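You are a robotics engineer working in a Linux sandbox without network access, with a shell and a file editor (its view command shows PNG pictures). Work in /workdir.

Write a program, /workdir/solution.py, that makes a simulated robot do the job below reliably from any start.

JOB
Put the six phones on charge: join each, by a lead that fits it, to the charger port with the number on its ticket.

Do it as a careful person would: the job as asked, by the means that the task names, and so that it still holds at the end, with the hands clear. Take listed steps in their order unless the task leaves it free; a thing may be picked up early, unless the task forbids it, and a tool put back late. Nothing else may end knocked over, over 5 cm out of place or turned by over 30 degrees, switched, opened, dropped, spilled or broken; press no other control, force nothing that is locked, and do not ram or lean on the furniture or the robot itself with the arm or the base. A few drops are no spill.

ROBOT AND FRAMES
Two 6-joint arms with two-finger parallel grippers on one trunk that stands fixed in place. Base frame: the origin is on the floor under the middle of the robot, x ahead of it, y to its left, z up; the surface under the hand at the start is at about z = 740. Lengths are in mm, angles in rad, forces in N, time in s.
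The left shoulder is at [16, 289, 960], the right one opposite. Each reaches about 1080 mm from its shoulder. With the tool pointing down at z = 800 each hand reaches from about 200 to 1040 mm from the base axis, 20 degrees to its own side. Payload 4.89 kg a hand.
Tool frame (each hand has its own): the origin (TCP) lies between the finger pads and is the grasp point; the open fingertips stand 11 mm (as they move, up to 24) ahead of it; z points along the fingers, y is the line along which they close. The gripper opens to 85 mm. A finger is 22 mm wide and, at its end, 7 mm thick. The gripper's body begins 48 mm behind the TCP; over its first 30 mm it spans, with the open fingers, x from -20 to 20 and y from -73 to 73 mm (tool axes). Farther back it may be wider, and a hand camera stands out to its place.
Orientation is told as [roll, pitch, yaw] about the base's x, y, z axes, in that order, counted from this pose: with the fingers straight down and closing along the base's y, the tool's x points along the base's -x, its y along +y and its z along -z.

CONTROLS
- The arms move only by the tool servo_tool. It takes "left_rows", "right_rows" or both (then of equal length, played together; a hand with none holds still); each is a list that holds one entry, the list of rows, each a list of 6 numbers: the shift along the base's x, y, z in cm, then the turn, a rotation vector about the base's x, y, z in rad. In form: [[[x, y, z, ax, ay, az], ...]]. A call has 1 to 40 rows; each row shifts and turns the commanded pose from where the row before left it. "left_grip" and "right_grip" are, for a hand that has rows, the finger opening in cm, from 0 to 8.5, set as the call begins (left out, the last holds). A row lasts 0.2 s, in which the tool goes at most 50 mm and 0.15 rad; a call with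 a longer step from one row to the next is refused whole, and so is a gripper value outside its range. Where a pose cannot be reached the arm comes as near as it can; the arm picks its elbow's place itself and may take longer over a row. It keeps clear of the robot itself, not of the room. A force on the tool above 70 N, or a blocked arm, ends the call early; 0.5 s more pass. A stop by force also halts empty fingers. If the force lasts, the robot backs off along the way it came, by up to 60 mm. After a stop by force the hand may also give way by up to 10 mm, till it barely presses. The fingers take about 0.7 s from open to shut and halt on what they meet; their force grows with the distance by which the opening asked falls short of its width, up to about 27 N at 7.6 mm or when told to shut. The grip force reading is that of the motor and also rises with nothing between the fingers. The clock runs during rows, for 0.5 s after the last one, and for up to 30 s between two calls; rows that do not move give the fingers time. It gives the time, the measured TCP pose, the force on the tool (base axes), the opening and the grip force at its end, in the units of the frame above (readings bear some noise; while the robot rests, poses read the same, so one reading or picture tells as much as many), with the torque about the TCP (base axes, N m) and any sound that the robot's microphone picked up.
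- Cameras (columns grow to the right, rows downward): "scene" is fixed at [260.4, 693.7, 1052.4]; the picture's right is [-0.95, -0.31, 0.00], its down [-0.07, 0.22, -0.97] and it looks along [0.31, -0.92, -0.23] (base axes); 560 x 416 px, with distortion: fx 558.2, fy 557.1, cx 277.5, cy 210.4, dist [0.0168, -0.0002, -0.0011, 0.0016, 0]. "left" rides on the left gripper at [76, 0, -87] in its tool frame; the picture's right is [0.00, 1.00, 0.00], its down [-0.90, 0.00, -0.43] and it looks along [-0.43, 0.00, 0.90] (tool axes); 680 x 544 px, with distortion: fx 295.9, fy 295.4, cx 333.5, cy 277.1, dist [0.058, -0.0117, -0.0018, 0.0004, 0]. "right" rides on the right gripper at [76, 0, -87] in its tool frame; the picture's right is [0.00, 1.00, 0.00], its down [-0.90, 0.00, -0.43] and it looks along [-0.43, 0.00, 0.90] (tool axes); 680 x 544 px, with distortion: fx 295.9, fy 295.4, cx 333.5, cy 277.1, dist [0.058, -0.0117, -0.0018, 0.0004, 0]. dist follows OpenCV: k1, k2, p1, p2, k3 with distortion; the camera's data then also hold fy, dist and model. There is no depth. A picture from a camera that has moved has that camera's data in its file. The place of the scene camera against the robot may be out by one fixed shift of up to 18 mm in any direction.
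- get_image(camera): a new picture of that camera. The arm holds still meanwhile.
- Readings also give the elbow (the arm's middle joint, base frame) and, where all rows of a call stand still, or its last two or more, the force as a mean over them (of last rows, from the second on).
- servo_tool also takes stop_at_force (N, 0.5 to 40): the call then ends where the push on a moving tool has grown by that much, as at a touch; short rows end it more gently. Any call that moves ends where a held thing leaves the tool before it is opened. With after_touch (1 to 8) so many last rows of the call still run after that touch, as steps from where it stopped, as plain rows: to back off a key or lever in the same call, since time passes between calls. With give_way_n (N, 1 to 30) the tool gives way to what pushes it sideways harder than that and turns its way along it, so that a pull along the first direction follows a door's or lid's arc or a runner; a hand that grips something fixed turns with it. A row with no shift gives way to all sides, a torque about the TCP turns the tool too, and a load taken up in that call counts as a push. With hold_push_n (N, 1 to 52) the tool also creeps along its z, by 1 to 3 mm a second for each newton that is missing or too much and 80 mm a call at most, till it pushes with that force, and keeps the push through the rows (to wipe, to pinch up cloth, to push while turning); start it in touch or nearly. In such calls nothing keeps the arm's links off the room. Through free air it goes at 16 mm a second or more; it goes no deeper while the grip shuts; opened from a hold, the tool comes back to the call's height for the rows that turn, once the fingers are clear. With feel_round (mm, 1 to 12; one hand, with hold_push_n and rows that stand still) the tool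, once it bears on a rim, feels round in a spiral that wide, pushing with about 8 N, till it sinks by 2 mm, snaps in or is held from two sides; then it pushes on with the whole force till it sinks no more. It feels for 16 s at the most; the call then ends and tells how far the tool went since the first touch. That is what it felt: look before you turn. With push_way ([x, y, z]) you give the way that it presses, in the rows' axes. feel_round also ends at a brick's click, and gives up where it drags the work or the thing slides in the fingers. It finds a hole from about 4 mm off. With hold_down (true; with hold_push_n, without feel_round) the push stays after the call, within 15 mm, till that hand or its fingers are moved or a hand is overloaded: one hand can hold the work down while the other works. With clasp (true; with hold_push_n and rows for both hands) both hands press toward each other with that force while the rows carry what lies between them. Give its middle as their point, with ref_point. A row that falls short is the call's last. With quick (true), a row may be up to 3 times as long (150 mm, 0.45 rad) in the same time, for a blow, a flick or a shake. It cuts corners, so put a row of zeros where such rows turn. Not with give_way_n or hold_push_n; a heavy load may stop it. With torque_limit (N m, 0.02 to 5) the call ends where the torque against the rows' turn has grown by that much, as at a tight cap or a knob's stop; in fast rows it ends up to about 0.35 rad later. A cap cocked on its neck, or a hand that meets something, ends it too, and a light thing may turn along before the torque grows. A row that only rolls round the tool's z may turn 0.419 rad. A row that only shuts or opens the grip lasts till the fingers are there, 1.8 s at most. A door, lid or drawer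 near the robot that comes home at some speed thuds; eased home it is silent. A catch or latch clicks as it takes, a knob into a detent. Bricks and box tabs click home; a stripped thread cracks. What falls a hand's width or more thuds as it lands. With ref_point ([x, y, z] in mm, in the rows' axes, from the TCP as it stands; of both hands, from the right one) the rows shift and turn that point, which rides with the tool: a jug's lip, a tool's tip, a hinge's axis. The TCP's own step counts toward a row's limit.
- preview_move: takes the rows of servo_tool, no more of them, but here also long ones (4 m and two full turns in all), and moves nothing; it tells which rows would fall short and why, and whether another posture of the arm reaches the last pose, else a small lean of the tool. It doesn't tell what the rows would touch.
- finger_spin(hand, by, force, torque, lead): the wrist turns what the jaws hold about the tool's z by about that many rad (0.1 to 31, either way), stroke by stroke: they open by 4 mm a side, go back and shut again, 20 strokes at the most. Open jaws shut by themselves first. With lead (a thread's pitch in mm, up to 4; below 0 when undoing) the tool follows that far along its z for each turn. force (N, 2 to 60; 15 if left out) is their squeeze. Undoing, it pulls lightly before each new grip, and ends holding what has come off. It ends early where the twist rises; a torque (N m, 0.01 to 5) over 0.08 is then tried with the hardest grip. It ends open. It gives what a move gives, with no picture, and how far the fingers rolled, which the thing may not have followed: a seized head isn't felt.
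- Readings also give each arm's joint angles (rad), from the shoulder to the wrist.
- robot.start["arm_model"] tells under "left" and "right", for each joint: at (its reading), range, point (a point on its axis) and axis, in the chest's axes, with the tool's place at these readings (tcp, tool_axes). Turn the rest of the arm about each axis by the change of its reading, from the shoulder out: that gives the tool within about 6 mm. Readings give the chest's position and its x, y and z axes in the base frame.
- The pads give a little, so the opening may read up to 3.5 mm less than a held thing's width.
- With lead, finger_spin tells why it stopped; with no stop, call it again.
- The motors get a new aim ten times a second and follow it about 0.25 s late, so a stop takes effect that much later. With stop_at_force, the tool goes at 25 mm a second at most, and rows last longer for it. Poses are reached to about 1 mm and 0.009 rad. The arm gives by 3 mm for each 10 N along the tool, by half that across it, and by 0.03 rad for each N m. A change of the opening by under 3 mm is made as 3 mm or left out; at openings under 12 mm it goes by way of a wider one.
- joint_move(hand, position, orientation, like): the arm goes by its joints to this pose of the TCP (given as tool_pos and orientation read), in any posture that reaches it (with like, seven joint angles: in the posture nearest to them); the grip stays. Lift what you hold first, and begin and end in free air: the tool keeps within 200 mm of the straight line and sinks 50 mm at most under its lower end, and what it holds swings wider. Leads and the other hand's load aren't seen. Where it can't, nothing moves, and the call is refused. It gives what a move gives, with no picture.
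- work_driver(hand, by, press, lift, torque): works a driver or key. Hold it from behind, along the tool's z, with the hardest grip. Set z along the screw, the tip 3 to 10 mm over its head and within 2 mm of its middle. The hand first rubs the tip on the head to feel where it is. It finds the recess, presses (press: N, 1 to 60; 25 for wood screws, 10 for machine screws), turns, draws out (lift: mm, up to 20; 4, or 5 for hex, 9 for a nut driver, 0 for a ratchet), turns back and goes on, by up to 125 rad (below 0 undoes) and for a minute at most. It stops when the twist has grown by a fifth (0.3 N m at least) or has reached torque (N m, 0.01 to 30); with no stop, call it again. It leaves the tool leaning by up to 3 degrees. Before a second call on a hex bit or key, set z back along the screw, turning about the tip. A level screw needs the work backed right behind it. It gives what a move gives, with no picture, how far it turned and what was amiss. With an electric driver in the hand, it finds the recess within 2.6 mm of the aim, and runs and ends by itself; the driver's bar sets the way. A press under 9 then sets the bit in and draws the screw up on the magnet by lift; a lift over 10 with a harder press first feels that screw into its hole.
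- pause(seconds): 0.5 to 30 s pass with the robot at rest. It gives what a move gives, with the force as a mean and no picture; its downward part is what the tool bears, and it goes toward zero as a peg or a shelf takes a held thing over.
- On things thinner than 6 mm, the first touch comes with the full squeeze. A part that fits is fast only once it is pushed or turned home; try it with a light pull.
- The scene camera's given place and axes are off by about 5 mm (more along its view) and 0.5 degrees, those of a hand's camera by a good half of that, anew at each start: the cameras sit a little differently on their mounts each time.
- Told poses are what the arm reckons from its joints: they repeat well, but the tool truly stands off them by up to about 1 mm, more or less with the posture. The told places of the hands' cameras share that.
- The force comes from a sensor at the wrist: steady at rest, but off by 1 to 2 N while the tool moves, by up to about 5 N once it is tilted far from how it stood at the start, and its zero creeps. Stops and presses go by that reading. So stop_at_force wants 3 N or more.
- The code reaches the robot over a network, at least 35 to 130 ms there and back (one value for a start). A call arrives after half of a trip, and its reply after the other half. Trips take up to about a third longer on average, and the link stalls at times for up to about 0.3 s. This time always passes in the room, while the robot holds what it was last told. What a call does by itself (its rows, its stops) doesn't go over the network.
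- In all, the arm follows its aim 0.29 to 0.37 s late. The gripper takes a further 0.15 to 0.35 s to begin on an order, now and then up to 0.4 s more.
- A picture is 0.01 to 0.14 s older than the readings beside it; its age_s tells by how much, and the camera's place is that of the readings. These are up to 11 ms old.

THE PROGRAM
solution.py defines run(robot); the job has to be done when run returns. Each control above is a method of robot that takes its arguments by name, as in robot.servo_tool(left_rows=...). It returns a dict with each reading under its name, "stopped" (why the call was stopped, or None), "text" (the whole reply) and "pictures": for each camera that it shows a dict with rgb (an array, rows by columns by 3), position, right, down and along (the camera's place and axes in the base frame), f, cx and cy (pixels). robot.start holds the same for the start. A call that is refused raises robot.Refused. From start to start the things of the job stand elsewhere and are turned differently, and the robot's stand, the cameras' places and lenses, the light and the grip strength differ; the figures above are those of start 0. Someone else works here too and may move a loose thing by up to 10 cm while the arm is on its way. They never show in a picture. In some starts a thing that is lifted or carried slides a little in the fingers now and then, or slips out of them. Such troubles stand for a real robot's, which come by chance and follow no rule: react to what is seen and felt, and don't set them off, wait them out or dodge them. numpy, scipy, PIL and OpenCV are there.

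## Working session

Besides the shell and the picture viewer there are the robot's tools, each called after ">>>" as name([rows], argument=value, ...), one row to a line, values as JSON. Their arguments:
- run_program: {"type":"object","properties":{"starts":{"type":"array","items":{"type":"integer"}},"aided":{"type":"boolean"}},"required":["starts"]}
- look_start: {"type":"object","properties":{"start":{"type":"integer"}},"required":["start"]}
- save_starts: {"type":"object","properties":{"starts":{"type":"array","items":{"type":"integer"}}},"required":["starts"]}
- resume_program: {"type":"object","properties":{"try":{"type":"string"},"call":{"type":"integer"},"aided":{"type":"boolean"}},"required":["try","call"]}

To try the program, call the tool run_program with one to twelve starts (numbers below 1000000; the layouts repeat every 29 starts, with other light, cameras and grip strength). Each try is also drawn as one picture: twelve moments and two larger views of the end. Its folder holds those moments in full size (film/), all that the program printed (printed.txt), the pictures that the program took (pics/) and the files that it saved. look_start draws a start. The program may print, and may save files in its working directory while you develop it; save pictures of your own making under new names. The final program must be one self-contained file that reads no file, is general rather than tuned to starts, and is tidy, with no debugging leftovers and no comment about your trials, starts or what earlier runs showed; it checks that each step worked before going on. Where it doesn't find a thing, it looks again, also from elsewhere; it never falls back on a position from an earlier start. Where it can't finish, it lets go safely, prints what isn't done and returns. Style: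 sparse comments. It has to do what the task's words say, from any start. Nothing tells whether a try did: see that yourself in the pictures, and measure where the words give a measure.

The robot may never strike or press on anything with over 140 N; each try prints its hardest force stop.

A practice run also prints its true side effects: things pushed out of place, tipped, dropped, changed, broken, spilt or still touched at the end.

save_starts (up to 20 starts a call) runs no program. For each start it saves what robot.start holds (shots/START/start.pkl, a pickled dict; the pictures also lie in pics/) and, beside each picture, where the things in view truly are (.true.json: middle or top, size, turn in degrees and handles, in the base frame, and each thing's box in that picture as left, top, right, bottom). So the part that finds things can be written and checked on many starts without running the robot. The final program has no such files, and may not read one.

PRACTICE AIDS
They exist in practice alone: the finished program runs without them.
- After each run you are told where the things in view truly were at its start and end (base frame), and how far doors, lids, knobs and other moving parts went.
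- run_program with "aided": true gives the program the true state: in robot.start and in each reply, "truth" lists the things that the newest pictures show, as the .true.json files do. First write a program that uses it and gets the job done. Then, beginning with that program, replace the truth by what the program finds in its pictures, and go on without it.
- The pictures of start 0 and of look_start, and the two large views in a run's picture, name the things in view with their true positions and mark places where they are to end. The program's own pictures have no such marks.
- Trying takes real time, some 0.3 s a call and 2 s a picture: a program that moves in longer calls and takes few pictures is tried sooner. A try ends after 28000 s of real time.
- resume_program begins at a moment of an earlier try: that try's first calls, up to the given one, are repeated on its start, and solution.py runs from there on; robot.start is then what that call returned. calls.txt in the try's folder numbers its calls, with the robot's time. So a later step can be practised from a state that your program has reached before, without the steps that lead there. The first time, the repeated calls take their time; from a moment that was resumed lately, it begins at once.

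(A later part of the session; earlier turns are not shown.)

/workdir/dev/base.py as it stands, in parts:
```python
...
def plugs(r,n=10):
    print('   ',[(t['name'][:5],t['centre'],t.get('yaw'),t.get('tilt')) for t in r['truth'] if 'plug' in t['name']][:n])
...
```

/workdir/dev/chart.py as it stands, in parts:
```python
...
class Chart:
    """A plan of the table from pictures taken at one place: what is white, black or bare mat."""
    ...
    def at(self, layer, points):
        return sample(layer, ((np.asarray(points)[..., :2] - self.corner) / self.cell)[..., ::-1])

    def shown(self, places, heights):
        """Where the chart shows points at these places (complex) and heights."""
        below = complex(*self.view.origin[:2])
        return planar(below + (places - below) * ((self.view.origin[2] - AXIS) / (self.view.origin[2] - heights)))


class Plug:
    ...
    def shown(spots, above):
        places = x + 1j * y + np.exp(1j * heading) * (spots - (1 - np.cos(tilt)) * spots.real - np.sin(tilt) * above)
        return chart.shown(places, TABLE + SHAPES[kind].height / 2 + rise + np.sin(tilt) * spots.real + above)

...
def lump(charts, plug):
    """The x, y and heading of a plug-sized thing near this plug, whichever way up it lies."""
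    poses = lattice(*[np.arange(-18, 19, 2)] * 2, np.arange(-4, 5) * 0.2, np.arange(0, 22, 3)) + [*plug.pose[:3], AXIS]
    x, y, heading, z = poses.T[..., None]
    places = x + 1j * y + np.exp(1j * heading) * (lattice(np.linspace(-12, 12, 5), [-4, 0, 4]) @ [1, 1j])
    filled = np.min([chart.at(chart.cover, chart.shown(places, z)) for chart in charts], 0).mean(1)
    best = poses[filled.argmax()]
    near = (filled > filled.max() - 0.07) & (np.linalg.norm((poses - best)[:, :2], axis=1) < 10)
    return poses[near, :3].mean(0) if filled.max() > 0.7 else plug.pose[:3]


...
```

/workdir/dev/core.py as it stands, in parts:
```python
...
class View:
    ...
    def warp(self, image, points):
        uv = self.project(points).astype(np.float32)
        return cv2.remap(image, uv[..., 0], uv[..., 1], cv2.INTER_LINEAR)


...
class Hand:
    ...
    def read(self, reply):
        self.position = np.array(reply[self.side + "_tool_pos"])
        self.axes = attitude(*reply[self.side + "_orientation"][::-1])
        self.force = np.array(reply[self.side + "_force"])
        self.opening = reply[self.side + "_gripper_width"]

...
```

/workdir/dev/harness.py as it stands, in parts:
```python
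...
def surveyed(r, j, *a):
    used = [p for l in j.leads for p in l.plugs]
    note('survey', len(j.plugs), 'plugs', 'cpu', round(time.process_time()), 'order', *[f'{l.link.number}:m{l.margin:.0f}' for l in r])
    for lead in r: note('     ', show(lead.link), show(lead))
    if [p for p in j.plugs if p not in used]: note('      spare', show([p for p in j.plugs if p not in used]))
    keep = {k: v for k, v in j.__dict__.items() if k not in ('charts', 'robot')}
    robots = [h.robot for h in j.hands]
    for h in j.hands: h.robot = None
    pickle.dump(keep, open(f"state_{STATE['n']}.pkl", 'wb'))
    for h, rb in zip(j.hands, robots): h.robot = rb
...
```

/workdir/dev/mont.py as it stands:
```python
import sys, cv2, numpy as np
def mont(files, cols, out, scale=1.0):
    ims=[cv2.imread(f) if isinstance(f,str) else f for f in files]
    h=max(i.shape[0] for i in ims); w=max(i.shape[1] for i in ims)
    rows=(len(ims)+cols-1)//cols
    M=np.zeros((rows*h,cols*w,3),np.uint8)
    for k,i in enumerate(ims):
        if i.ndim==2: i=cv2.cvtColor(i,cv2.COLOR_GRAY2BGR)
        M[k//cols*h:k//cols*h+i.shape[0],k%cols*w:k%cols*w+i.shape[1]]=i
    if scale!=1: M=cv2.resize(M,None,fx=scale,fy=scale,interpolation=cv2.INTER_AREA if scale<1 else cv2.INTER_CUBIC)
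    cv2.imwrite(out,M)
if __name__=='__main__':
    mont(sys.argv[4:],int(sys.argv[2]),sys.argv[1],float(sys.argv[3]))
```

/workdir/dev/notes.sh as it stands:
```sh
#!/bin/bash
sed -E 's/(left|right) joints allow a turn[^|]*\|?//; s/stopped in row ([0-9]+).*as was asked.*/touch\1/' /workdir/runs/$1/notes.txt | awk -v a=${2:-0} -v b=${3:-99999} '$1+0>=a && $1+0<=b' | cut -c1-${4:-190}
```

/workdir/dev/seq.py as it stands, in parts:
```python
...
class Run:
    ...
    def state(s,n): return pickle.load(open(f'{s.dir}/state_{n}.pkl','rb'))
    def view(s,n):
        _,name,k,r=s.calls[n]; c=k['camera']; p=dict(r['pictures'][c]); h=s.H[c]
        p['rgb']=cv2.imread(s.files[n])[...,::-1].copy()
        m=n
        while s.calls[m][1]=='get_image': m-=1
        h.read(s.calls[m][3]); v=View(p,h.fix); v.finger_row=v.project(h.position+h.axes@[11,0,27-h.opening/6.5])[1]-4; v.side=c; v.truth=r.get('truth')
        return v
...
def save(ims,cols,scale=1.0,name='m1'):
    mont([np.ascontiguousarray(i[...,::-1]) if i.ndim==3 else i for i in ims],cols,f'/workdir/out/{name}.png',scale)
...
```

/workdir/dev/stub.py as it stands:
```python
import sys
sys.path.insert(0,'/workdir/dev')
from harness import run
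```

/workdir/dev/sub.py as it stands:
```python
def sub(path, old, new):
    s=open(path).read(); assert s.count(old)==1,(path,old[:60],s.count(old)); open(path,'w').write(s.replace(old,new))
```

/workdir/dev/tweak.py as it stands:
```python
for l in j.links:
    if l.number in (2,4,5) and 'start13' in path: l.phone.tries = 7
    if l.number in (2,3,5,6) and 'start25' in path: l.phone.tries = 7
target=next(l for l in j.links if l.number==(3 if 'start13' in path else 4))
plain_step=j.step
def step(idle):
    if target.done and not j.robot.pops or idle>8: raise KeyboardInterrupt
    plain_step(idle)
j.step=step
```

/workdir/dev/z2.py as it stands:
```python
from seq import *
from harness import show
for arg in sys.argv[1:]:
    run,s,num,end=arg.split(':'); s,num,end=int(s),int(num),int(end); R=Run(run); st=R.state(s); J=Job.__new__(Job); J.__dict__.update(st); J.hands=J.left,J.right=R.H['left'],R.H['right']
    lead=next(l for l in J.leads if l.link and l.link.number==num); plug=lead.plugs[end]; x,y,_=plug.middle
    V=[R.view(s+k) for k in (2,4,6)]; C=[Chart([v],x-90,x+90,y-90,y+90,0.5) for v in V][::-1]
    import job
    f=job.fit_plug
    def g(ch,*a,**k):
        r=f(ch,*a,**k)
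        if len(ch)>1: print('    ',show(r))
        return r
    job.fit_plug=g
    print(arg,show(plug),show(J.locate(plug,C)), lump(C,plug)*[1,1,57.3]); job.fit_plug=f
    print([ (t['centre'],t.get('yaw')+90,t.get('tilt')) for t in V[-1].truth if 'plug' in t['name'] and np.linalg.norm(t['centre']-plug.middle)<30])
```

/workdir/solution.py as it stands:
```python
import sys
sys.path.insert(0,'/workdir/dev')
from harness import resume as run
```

>>> resume_program(try="023_start13", call=230, aided=true)

```text
start 13: the program crashed; ended at 340 s after 0 calls; force stops 0; side effects: none; picture: runs/027_start13/film.png
truly, at the start (base frame, mm): white charging lead middle [646.0, 264.0, 742.0]; wide plug middle [726.0, 199.0, 744.0], turned -115.0 degrees; small flat plug middle [746.0, 246.0, 744.0], turned -115.0 degrees; black charging lead middle [649.0, 102.0, 742.0]; wide plug middle [749.0, 76.0, 744.0], turned -90.0 degrees; round pin plug middle [751.0, 128.0, 744.0], turned -90.0 degrees; white charging lead middle [594.0, -63.0, 743.0]; wide plug middle [697.0, -58.0, 744.0], turned -73.0 degrees; small flat plug middle [681.0, -9.0, 744.0], turned -73.0 degrees; white charging lead middle [563.0, -131.0, 743.0]; wide plug middle [663.0, -110.0, 745.0], turned -93.0 degrees; small flat plug middle [660.0, -162.0, 744.0], turned -93.0 degrees; black charging lead middle [601.0, -318.0, 742.0]; wide plug middle [681.0, -255.0, 744.0], turned -66.0 degrees; round pin plug middle [705.0, -301.0, 744.0], turned -66.0 degrees; white charging lead middle [560.0, -415.0, 742.0]
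truly, at the end (base frame, mm): white charging lead middle [646.0, 264.0, 742.0]; wide plug middle [726.0, 199.0, 744.0], turned -115.0 degrees; small flat plug middle [746.0, 246.0, 744.0], turned -115.0 degrees; black charging lead middle [649.0, 102.0, 742.0]; wide plug middle [749.0, 76.0, 744.0], turned -90.0 degrees; round pin plug middle [751.0, 128.0, 744.0], turned -90.0 degrees; white charging lead middle [676.0, -39.0, 760.0]; wide plug middle [765.0, -45.0, 772.0], turned -90.0 degrees; small flat plug middle [764.0, 27.0, 772.0], turned -90.0 degrees; white charging lead middle [644.0, -203.0, 752.0]; wide plug middle [691.0, -82.0, 750.0], turned -76.0 degrees; small flat plug middle [764.0, -268.0, 772.0], turned -90.0 degrees; black charging lead middle [672.0, -273.0, 756.0]; wide plug middle [765.0, -195.0, 772.0], turned -90.0 degrees; round pin plug middle [768.0, -350.0, 772.0], turned -90.0 degrees; white charging lead middle [560.0, -415.0, 742.0]
Traceback (most recent call last):
  File "/workdir/dev/harness.py", line 106, in resume
    exec(open('/workdir/dev/tweak.py').read())
    ~~~~^^^^^^^^^^^^^^^^^^^^^^^^^^^^^^^^^^^^^^
  File "<string>", line 4, in <module>
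  File "<string>", line 4, in <genexpr>
NameError: name 'path' is not defined
```

```bash
cd /workdir/dev; python - <<'EOF'
from sub import sub
sub('/workdir/dev/harness.py',"exec(open('/workdir/dev/tweak.py').read())","exec(open('/workdir/dev/tweak.py').read(), dict(globals(), j=j, path=path))")
from seq import *
R=Run('023_start13'); st=R.state(230); lead=next(l for l in st['leads'] if l.link.number==3); plug=lead.plugs[1]; x,y,_=plug.middle
C=[Chart([R.view(230+k)],x-40,x+40,y-40,y+40,0.5) for k in (2,4,6)]
C2=[Chart([R.view(230+k)],x-90,x+90,y-90,y+90,0.5) for k in (2,4,6)]
save([c.view.warp(c.view.rgb,c.grid)[100:260,100:260] for c in C2]+[np.uint8(np.dstack([c.white,c.white,c.cover])*255)[100:260,100:260] for c in C2],3,1.5)
EOF
```

```text
(no output)
```

View /workdir/out/m1.png

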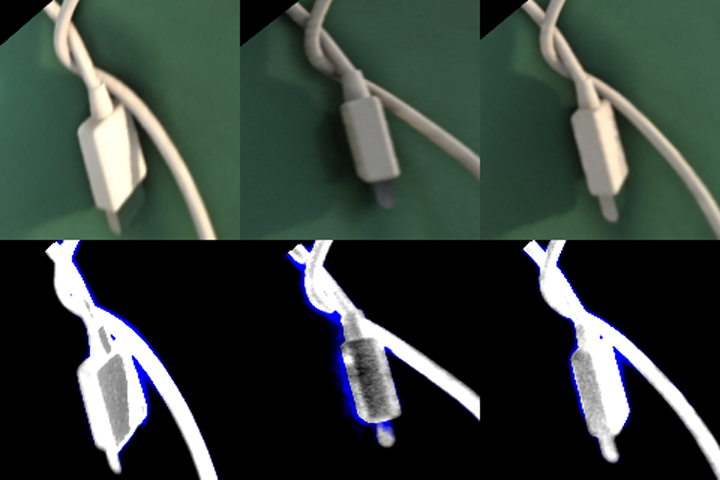

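```bash
cd /workdir/dev; python - <<'EOF'
from sub import sub
sub('chart.py','''    filled = np.min([chart.at(chart.cover, chart.shown(places, z)) for chart in charts], 0).mean(1)''','''    filled = np.min([chart.at(np.minimum(3 * chart.cover, 1), chart.shown(places, z)) for chart in charts], 0).mean(1)''')
EOF
python z2.py 023_start13:230:3:1 023_start13:244:3:1 025_start13:253:3:1 025_start13:437:5:1 | grep -v '^    '
```

```text
023_start13:230:3:1 <w.wide 685.7,-80.7 39d s0.41> <w.wide 689.8,-81.4 8d s0.00> [689.8 -81.4   8.4]
[([691.0, -82.0, 750.0], 14.0, 90)]
023_start13:244:3:1 <w.wide 680.9,-81.5 34d s0.47> <w.wide 688.6,-81.7 8d s0.00> [688.6 -81.7   8.1]
[([691.0, -82.0, 750.0], 14.0, 90)]
025_start13:253:3:1 <w.wide 682.2,-80.6 38d s0.43> <w.wide 686.0,-82.7 11d s0.00> [686.  -82.7  11.2]
[([692.0, -82.0, 749.0], 16.0, 92)]
025_start13:437:5:1 <w.wide 654.6,-116.1 13d s0.41> <w.wide 668.6,-101.5 46d s0.00> [ 668.6 -101.5   46.2]
[]
```

>>> resume_program(try="023_start13", call=230, aided=true)

```text
start 13: the program ran to its end; ended at 344 s after 6 calls; force stops 0; side effects: none; picture: runs/028_start13/film.png
truly, at the start (base frame, mm): white charging lead middle [646.0, 264.0, 742.0]; wide plug middle [726.0, 199.0, 744.0], turned -115.0 degrees; small flat plug middle [746.0, 246.0, 744.0], turned -115.0 degrees; black charging lead middle [649.0, 102.0, 742.0]; wide plug middle [749.0, 76.0, 744.0], turned -90.0 degrees; round pin plug middle [751.0, 128.0, 744.0], turned -90.0 degrees; white charging lead middle [594.0, -63.0, 743.0]; wide plug middle [697.0, -58.0, 744.0], turned -73.0 degrees; small flat plug middle [681.0, -9.0, 744.0], turned -73.0 degrees; white charging lead middle [563.0, -131.0, 743.0]; wide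 plug middle [663.0, -110.0, 745.0], turned -93.0 degrees; small flat plug middle [660.0, -162.0, 744.0], turned -93.0 degrees; black charging lead middle [601.0, -318.0, 742.0]; wide plug middle [681.0, -255.0, 744.0], turned -66.0 degrees; round pin plug middle [705.0, -301.0, 744.0], turned -66.0 degrees; white charging lead middle [560.0, -415.0, 742.0]
truly, at the end (base frame, mm): white charging lead middle [646.0, 264.0, 742.0]; wide plug middle [726.0, 199.0, 744.0], turned -115.0 degrees; small flat plug middle [746.0, 246.0, 744.0], turned -115.0 degrees; black charging lead middle [649.0, 102.0, 742.0]; wide plug middle [749.0, 76.0, 744.0], turned -90.0 degrees; round pin plug middle [751.0, 128.0, 744.0], turned -90.0 degrees; white charging lead middle [676.0, -39.0, 760.0]; wide plug middle [765.0, -45.0, 772.0], turned -90.0 degrees; small flat plug middle [764.0, 27.0, 772.0], turned -90.0 degrees; white charging lead middle [644.0, -203.0, 752.0]; wide plug middle [691.0, -82.0, 750.0], turned -76.0 degrees; small flat plug middle [764.0, -268.0, 772.0], turned -90.0 degrees; black charging lead middle [672.0, -273.0, 756.0]; wide plug middle [765.0, -195.0, 772.0], turned -90.0 degrees; round pin plug middle [768.0, -350.0, 772.0], turned -90.0 degrees; white charging lead middle [560.0, -415.0, 742.0]
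lf.plan()
  File "/workdir/dev/harness.py", line 49, in g
    if after: after(r, *a)
              ~~~~~^^^^^^^
  File "/workdir/dev/harness.py", line 61, in surveyed
    pickle.dump(keep, open(f"state_{STATE['n']}.pkl", 'wb'))
    ~~~~~~~~~~~^^^^^^^^^^^^^^^^^^^^^^^^^^^^^^^^^^^^^^^^^^^^^
_pickle.PicklingError: Can't pickle <function step at 0x7f664cce7ba0>: attribute lookup step on harness failed

023_start13/state_230.pkl undone [np.int64(2), np.int64(4), np.int64(3), np.int64(5)] calls 236 real 15
```

```bash
cd /workdir/dev; sed -i "s/if k not in ('charts', 'robot')}/if k not in ('charts', 'robot', 'step', 'connect_all')}/" harness.py
```

```text
(no output)
```

>>> resume_program(try="023_start13", call=230, aided=true)

```text
start 13: the program ran to its end; ended at 464 s after 83 calls; force stops 0; side effects: none; picture: runs/029_start13/film.png
truly, at the start (base frame, mm): white charging lead middle [646.0, 264.0, 742.0]; wide plug middle [726.0, 199.0, 744.0], turned -115.0 degrees; small flat plug middle [746.0, 246.0, 744.0], turned -115.0 degrees; black charging lead middle [649.0, 102.0, 742.0]; wide plug middle [749.0, 76.0, 744.0], turned -90.0 degrees; round pin plug middle [751.0, 128.0, 744.0], turned -90.0 degrees; white charging lead middle [594.0, -63.0, 743.0]; wide plug middle [697.0, -58.0, 744.0], turned -73.0 degrees; small flat plug middle [681.0, -9.0, 744.0], turned -73.0 degrees; white charging lead middle [563.0, -131.0, 743.0]; wide plug middle [663.0, -110.0, 745.0], turned -93.0 degrees; small flat plug middle [660.0, -162.0, 744.0], turned -93.0 degrees; black charging lead middle [601.0, -318.0, 742.0]; wide plug middle [681.0, -255.0, 744.0], turned -66.0 degrees; round pin plug middle [705.0, -301.0, 744.0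], turned -66.0 degrees; white charging lead middle [560.0, -415.0, 742.0]
truly, at the end (base frame, mm): white charging lead middle [646.0, 264.0, 742.0]; wide plug middle [726.0, 199.0, 744.0], turned -115.0 degrees; small flat plug middle [746.0, 246.0, 744.0], turned -115.0 degrees; black charging lead middle [649.0, 102.0, 742.0]; wide plug middle [749.0, 76.0, 744.0], turned -90.0 degrees; round pin plug middle [751.0, 128.0, 744.0], turned -90.0 degrees; white charging lead middle [668.0, -24.0, 756.0]; wide plug middle [764.0, -47.0, 772.0], turned -82.0 degrees; small flat plug middle [764.0, 27.0, 772.0], turned -90.0 degrees; white charging lead middle [672.0, -188.0, 757.0]; wide plug middle [765.0, -105.0, 772.0], turned -90.0 degrees; small flat plug middle [764.0, -268.0, 772.0], turned -90.0 degrees; black charging lead middle [672.0, -273.0, 756.0]; wide plug middle [765.0, -195.0, 772.0], turned -90.0 degrees; round pin plug middle [768.0, -350.0, 772.0], turned -90.0 degrees; white charging lead middle [560.0, -415.0, 742.0]
023_start13/state_230.pkl undone [np.int64(2), np.int64(4), np.int64(5)] calls 313 real 250
```

```bash
cd /workdir/dev; cat > brief.sh <<'EOF'
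./notes.sh $1 ${2:-0} ${3:-9999} 200 | cut -c1-150 | grep -v 'link[1-6] .*lead' | grep -v 'touch[0-9]*$' | grep -v spare
EOF
chmod +x brief.sh; ./brief.sh 029_start13
```

```text
236 survey 8 plugs cpu 5 order 3:m40 4:m40 2:m40 5:m40
236 plug_in <-  lead3(<w.flat 784.0,-264.4 0d s1.00 IN><w.wide 681.7,-81.3 35d s0.46> m40) 1
242 close <w.wide 688.9,-81.6 8d s0.00> TRUE wide  [691.0, -82.0, 750.0] 14d t0
244 centre grip([ 640.3 -112.8] 54d w5 p0.00 l0.0) -> grip([ 639.9 -112.5] 54d w5 p0.00 l0.0)
250 take left grip([ 639.9 -112.5] 54d w5 p0.00 l0.0) -> table 740.5 width 3.5
255 lay grip([ 640.3 -168.8] 49d w5 p0.00 l0.0)
255 shift -> <w.wide 691.5,-142.0 3d s1.00>
261 survey 7 plugs cpu 10 order 3:m0 4:m40 2:m40 5:m40
267 survey 8 plugs cpu 13 order 3:m40 4:m40 2:m40 5:m40
267 plug_in <-  lead3(<w.flat 786.7,-266.9 0d s1.00 IN><w.wide 647.2,-90.2 70d s0.52> m40) 1
273 close <w.wide 650.9,-81.5 70d s0.42> TRUE wide  [649.0, -81.0, 747.0] 70d t0
275 centre grip([ 635.5 -127.4] 73d w5 p0.00 l0.0) -> grip([ 636.  -127.5] 73d w5 p0.00 l0.0)
281 take left grip([ 636.  -127.5] 73d w5 p0.00 l0.0) -> table 740.7 width 3.1
286 lay grip([ 651.5 -175.4] 23d w5 p0.00 l0.0)
286 shift -> <w.wide 696.5,-157.8 20d s1.00>
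292 survey 8 plugs cpu 17 order 3:m40 4:m40 2:m40 5:m40
292 plug_in <-  lead3(<w.flat 783.4,-260.4 0d s1.00 IN><w.wide 697.5,-156.1 22d s0.90> m40) 1
298 close <w.wide 697.5,-156.3 22d s0.83> TRUE wide  [697.0, -156.0, 744.0] 22d t0
303 take right grip([ 697.5 -156.3] 22d w16 p-0.35 l0.0) -> table 740.27 width 16.0
309    . r [ 757.7 -104.5  795.3] F [-17.5  -2.7   3.4] w 16.0  heard: snap
310 insert -> True
```

>>> resume_program(try="023_start13", call=147, aided=true)

```text
start 13: the program ran to its end; ended at 420 s after 134 calls; force stops 0; side effects: none; picture: runs/030_start13/film.png
truly, at the start (base frame, mm): white charging lead middle [646.0, 264.0, 742.0]; wide plug middle [726.0, 199.0, 744.0], turned -115.0 degrees; small flat plug middle [746.0, 246.0, 744.0], turned -115.0 degrees; black charging lead middle [649.0, 102.0, 742.0]; wide plug middle [749.0, 76.0, 744.0], turned -90.0 degrees; round pin plug middle [751.0, 128.0, 744.0], turned -90.0 degrees; white charging lead middle [594.0, -63.0, 743.0]; wide plug middle [697.0, -58.0, 744.0], turned -73.0 degrees; small flat plug middle [681.0, -9.0, 744.0], turned -73.0 degrees; white charging lead middle [563.0, -131.0, 743.0]; wide plug middle [663.0, -110.0, 745.0], turned -93.0 degrees; small flat plug middle [660.0, -162.0, 744.0], turned -93.0 degrees; black charging lead middle [601.0, -318.0, 742.0]; wide plug middle [681.0, -255.0, 744.0], turned -66.0 degrees; round pin plug middle [705.0, -301.0, 744.0], turned -66.0 degrees; white charging lead middle [560.0, -415.0, 742.0]
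truly, at the end (base frame, mm): white charging lead middle [646.0, 264.0, 742.0]; wide plug middle [726.0, 199.0, 744.0], turned -115.0 degrees; small flat plug middle [746.0, 246.0, 744.0], turned -115.0 degrees; black charging lead middle [649.0, 102.0, 742.0]; wide plug middle [749.0, 76.0, 744.0], turned -90.0 degrees; round pin plug middle [751.0, 128.0, 744.0], turned -90.0 degrees; white charging lead middle [683.0, -50.0, 762.0]; wide plug middle [765.0, -45.0, 772.0], turned -90.0 degrees; small flat plug middle [764.0, 27.0, 772.0], turned -89.0 degrees; white charging lead middle [673.0, -178.0, 757.0]; wide plug middle [765.0, -105.0, 772.0], turned -90.0 degrees; small flat plug middle [764.0, -268.0, 772.0], turned -90.0 degrees; black charging lead middle [672.0, -273.0, 756.0]; wide plug middle [765.0, -195.0, 772.0], turned -90.0 degrees; round pin plug middle [768.0, -350.0, 772.0], turned -90.0 degrees; white charging lead middle [560.0, -415.0, 742.0]
023_start13/state_147.pkl undone [np.int64(2), np.int64(4), np.int64(5)] calls 281 real 379
```

>>> resume_program(try="023_start25", call=212, aided=true)

```text
start 25: the program ran to its end; ended at 637 s after 191 calls; force stops 0; side effects: none; picture: runs/031_start25/film.png
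truly, at the start (base frame, mm): white charging lead middle [748.0, 171.0, 742.0]; wide plug middle [850.0, 185.0, 744.0], turned -67.0 degrees; small flat plug middle [829.0, 233.0, 744.0], turned -67.0 degrees; black charging lead middle [708.0, 66.0, 743.0]; wide plug middle [809.0, 47.0, 745.0], turned -87.0 degrees; round pin plug middle [809.0, 97.0, 744.0], turned -85.0 degrees; white charging lead middle [750.0, 12.0, 743.0]; wide plug middle [827.0, -57.0, 744.0], turned -116.0 degrees; small flat plug middle [849.0, -9.0, 744.0], turned -117.0 degrees; white charging lead middle [706.0, -170.0, 742.0]; wide plug middle [798.0, -126.0, 744.0], turned -80.0 degrees; small flat plug middle [807.0, -178.0, 744.0], turned -80.0 degrees; black charging lead middle [736.0, -263.0, 742.0]; wide plug middle [834.0, -232.0, 744.0], turned -87.0 degrees; round pin plug middle [838.0, -284.0, 744.0], turned -87.0 degrees; white charging lead middle [626.0, -415.0, 742.0]
truly, at the end (base frame, mm): white charging lead middle [728.0, 183.0, 742.0]; wide plug middle [815.0, 195.0, 744.0], turned -69.0 degrees; small flat plug middle [828.0, 232.0, 744.0], turned -68.0 degrees; black charging lead middle [788.0, 38.0, 763.0]; wide plug middle [865.0, -85.0, 772.0], turned -90.0 degrees; round pin plug middle [867.0, 159.0, 772.0], turned -88.0 degrees; white charging lead middle [766.0, 37.0, 756.0]; wide plug middle [865.0, 5.0, 772.0], turned -90.0 degrees; small flat plug middle [863.0, 78.0, 772.0], turned -90.0 degrees; white charging lead middle [706.0, -170.0, 742.0]; wide plug middle [798.0, -126.0, 744.0], turned -80.0 degrees; small flat plug middle [807.0, -178.0, 744.0], turned -80.0 degrees; black charging lead middle [736.0, -263.0, 742.0]; wide plug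 middle [834.0, -232.0, 744.0], turned -87.0 degrees; round pin plug middle [838.0, -284.0, 744.0], turned -87.0 degrees; white charging lead middle [642.0, -399.0, 742.0]
023_start25/state_212.pkl undone [np.int64(2), np.int64(3), np.int64(6), np.int64(5)] calls 403 real 519
```

```bash
cd /workdir/dev; ./brief.sh 030_start13; ./brief.sh 031_start25
```

```text
153 survey 8 plugs cpu 5 order 3:m40 4:m37 2:m40 5:m40
153 plug_in <-  lead3(<w.flat 663.6,-158.4 -24d s0.94><w.wide 723.5,-57.3 2d s0.72> m40) 1
159 close <w.wide 722.3,-56.6 -3d up2.4 t-11 s0.73> TRUE wide  [722.0, -56.0, 748.0] -2d t12
163 take UNABLE something is in the way of the fingers
163 shift UNABLE something is in the way of the fingers
163 plug_in UNABLE something is in the way of the fingers
171 survey 9 plugs cpu 10 order 3:m40 4:m37 2:m40 5:m40
171 plug_in <-  lead3(<w.flat 664.0,-158.4 -24d s0.96><w.wide 721.0,-65.0 -3d s0.53> m40) 1
177 close <w.wide 721.2,-64.4 -5d up1.5 t-7 s0.70> TRUE wide  [721.0, -64.0, 746.0] -5d t8
180    . l [720.9 -64.5 770.4] F [-0.2 -0.6  0.4] w 24.2  heard: pop
183 take left grip([721.2 -64.4] -5d w16 p0.00 l0.0) -> table 741.0 width 16.0
188 lay grip([713.2 -96.4] 0d w16 p0.00 l0.0)
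188 shift -> <w.wide 713.2,-96.4 0d s1.00>
195 measure -> ([wide l[778.8 -45.4 771.4]])
204 measure -> ()
210 survey 11 plugs cpu 16 order 1:m25 3:m25 4:m36 2:m40 5:m40
210 plug_in <-  lead1(<w.flat 786.4,21.6 0d s1.00 IN><w.wide 754.4,-43.0 4d s0.54> m25) 1
216 close <w.wide 755.7,-43.6 4d s0.73> TRUE wide  [756.0, -43.0, 744.0] 4d t0
221 take left grip([755.7 -43.6] 4d w16 p-0.35 l0.0) -> table 740.47 width 16.0
227 insert -> True
235 survey 8 plugs cpu 20 order 3:m40 4:m40 2:m40 5:m40
235 plug_in <-  lead3(<w.flat 664.9,-158.0 -31d s0.92><w.wide 718.3,-96.4 -24d s0.95> m40) 0
241 close <w.flat 665.6,-157.8 -31d s0.81> TRUE small [664.0, -158.0, 744.0] -31d t0
246 take right grip([ 665.6 -157.8] -31d w12 p-0.35 l0.0) -> table 740.47 width 12.5
252 insert -> True
260 survey 8 plugs cpu 25 order 3:m36 4:m40 2:m40 5:m40
260 plug_in <-  lead3(<w.flat 783.8,-264.4 0d s1.00 IN><w.wide 757.7,-102.6 4d s0.58> m36) 1
266 close <w.wide 756.0,-101.8 -4d up2.3 t-11 s0.69> TRUE wide  [756.0, -102.0, 748.0] -4d t12
271 take left grip([ 756.  -101.8] -4d w16 p-0.32 l0.0) -> table 740.16 width 16.4
277    . l [ 754.8 -105.2  791. ] F [-19.9   2.6   3. ] w 16.0  heard: snap
278 insert -> True
218 survey 9 plugs cpu 5 order 4:m0 3:m40 6:m40 2:m40 5:m40
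224 survey 9 plugs cpu 10 order 4:m0 3:m40 6:m40 2:m40 5:m40
230 survey 9 plugs cpu 13 order 4:m0 3:m40 6:m40 2:m40 5:m40
236 survey 9 plugs cpu 17 order 4:m0 3:m40 6:m40 2:m40 5:m40
236 clear_away <-  lead4(<b.round 732.7,112.4 61d s0.00><b.wide 731.2,104.6 43d s0.66> m0) 0
242 close <b.round 728.4,98.2 70d s0.00> TRUE wide  [731.0, 106.0, 747.0] 47d t11
244 centre grip([685.   73.7] 21d w5 p0.00 l0.0) -> grip([684.8  74.2] 15d w5 p0.00 l0.0)
250 take left grip([684.8  74.2] 15d w5 p0.00 l0.0) -> table 740.5 width 2.8
255 lay grip([613.   89.7] -28d w5 p0.00 l0.0)
255 shift -> <b.round 659.8,72.7 21d s1.00>
261 survey 10 plugs cpu 23 order 4:m39 3:m40 6:m40 2:m40 5:m40
261 clear_away <-  lead2(<w.flat 829.9,232.5 22d s1.03><w.wide 849.9,184.6 22d s1.00> m40) 1
267 close <w.wide 849.9,184.5 22d s0.81> TRUE wide  [850.0, 185.0, 744.0] 23d t0
269 centre grip([824.9 174.2] 22d w5 p0.00 l0.0) -> grip([824.9 174.2] 22d w5 p0.00 l0.0)
275 take left grip([824.9 174.2] 22d w5 p0.00 l0.0) -> table 740.4 width 6.0
280 lay grip([784.9 190.2] 2d w5 p0.00 l0.0)
280 shift -> <w.wide 811.9,191.0 2d s1.00>
286 survey 10 plugs cpu 29 order 4:m40 3:m40 6:m40 2:m40 5:m40
286 plug_in <-  lead4(<b.round 676.6,69.2 -18d s0.89><b.wide 732.4,102.0 58d s0.85> m40) 0
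292 close <b.round 677.6,69.3 -18d s0.52> TRUE round [679.0, 69.0, 744.0] -18d t0
297 take left grip([677.6  69.3] -18d w9 p-0.35 l0.0) -> table 740.57 width 8.8
303    . l [859.  159.7 794.9] F [-16.3   1.7   2.6] w 8.8  heard: snap
304 insert -> True
312 survey 10 plugs cpu 33 order 4:m40 3:m40 6:m40 2:m40 5:m40
312 plug_in <-  lead4(<b.round 883.5,165.3 0d s1.00 IN><b.wide 733.0,103.5 56d s0.82> m40) 1
318 close <b.wide 732.4,102.4 54d up2.3 t-11 s0.46> TRUE wide  [732.0, 104.0, 749.0] 52d t10
320 centre grip([702.2  51.8] 52d w5 p0.00 l0.0) -> None
322 centre grip([675.2  51.3] -41d w5 p0.00 l0.0) -> grip([676.2  52.4] -47d w5 p0.00 l0.0)
328 take left grip([676.2  52.4] -47d w5 p0.00 l0.0) -> table 740.6 width 2.8
333 lay grip([651.2  91.3] -65d w5 p0.00 l0.0)
333 shift -> <b.wide 723.9,115.7 30d s1.00>
339 survey 10 plugs cpu 39 order 4:m8 3:m40 6:m40 2:m40 5:m40
339 plug_in <-  lead4(<b.round 886.1,162.8 0d s1.00 IN><b.wide 737.9,69.8 173d s0.54> m8) 1
345 close <b.wide 736.3,68.5 172d up2.2 t10 s0.36> TRUE wide  [736.0, 70.0, 746.0] -9d t3
347 centre grip([693.2  75.6] 6d w5 p0.00 l0.0) -> grip([693.2  75.6] 0d w5 p0.00 l0.0)
353 take left grip([693.2  75.6] 0d w5 p0.00 l0.0) -> table 740.5 width 2.0
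358 lay grip([685.2  19.6] -73d w5 p0.00 l0.0)
358 shift -> <b.wide 686.6,-24.0 93d s1.00>
364 survey 10 plugs cpu 45 order 4:m40 3:m40 6:m40 2:m40 5:m40
364 plug_in <-  lead4(<b.round 883.0,169.3 0d s1.00 IN><b.wide 703.9,-19.6 -70d s0.73> m40) 1
370 close <b.wide 705.5,-19.7 -71d s0.66> TRUE wide  [703.0, -20.0, 746.0] -71d t6
375 take left grip([705.5 -19.7] -71d w16 p-0.35 l0.0) -> table 740.17 width 16.0
399    . l [856.7 -85.4 794.3] F [-18.8   5.2   1.9] w 16.0  heard: snap
400 insert -> True
```

```bash
cd /workdir/dev; cp stub.py ../solution.py
```

```text
(no output)
```

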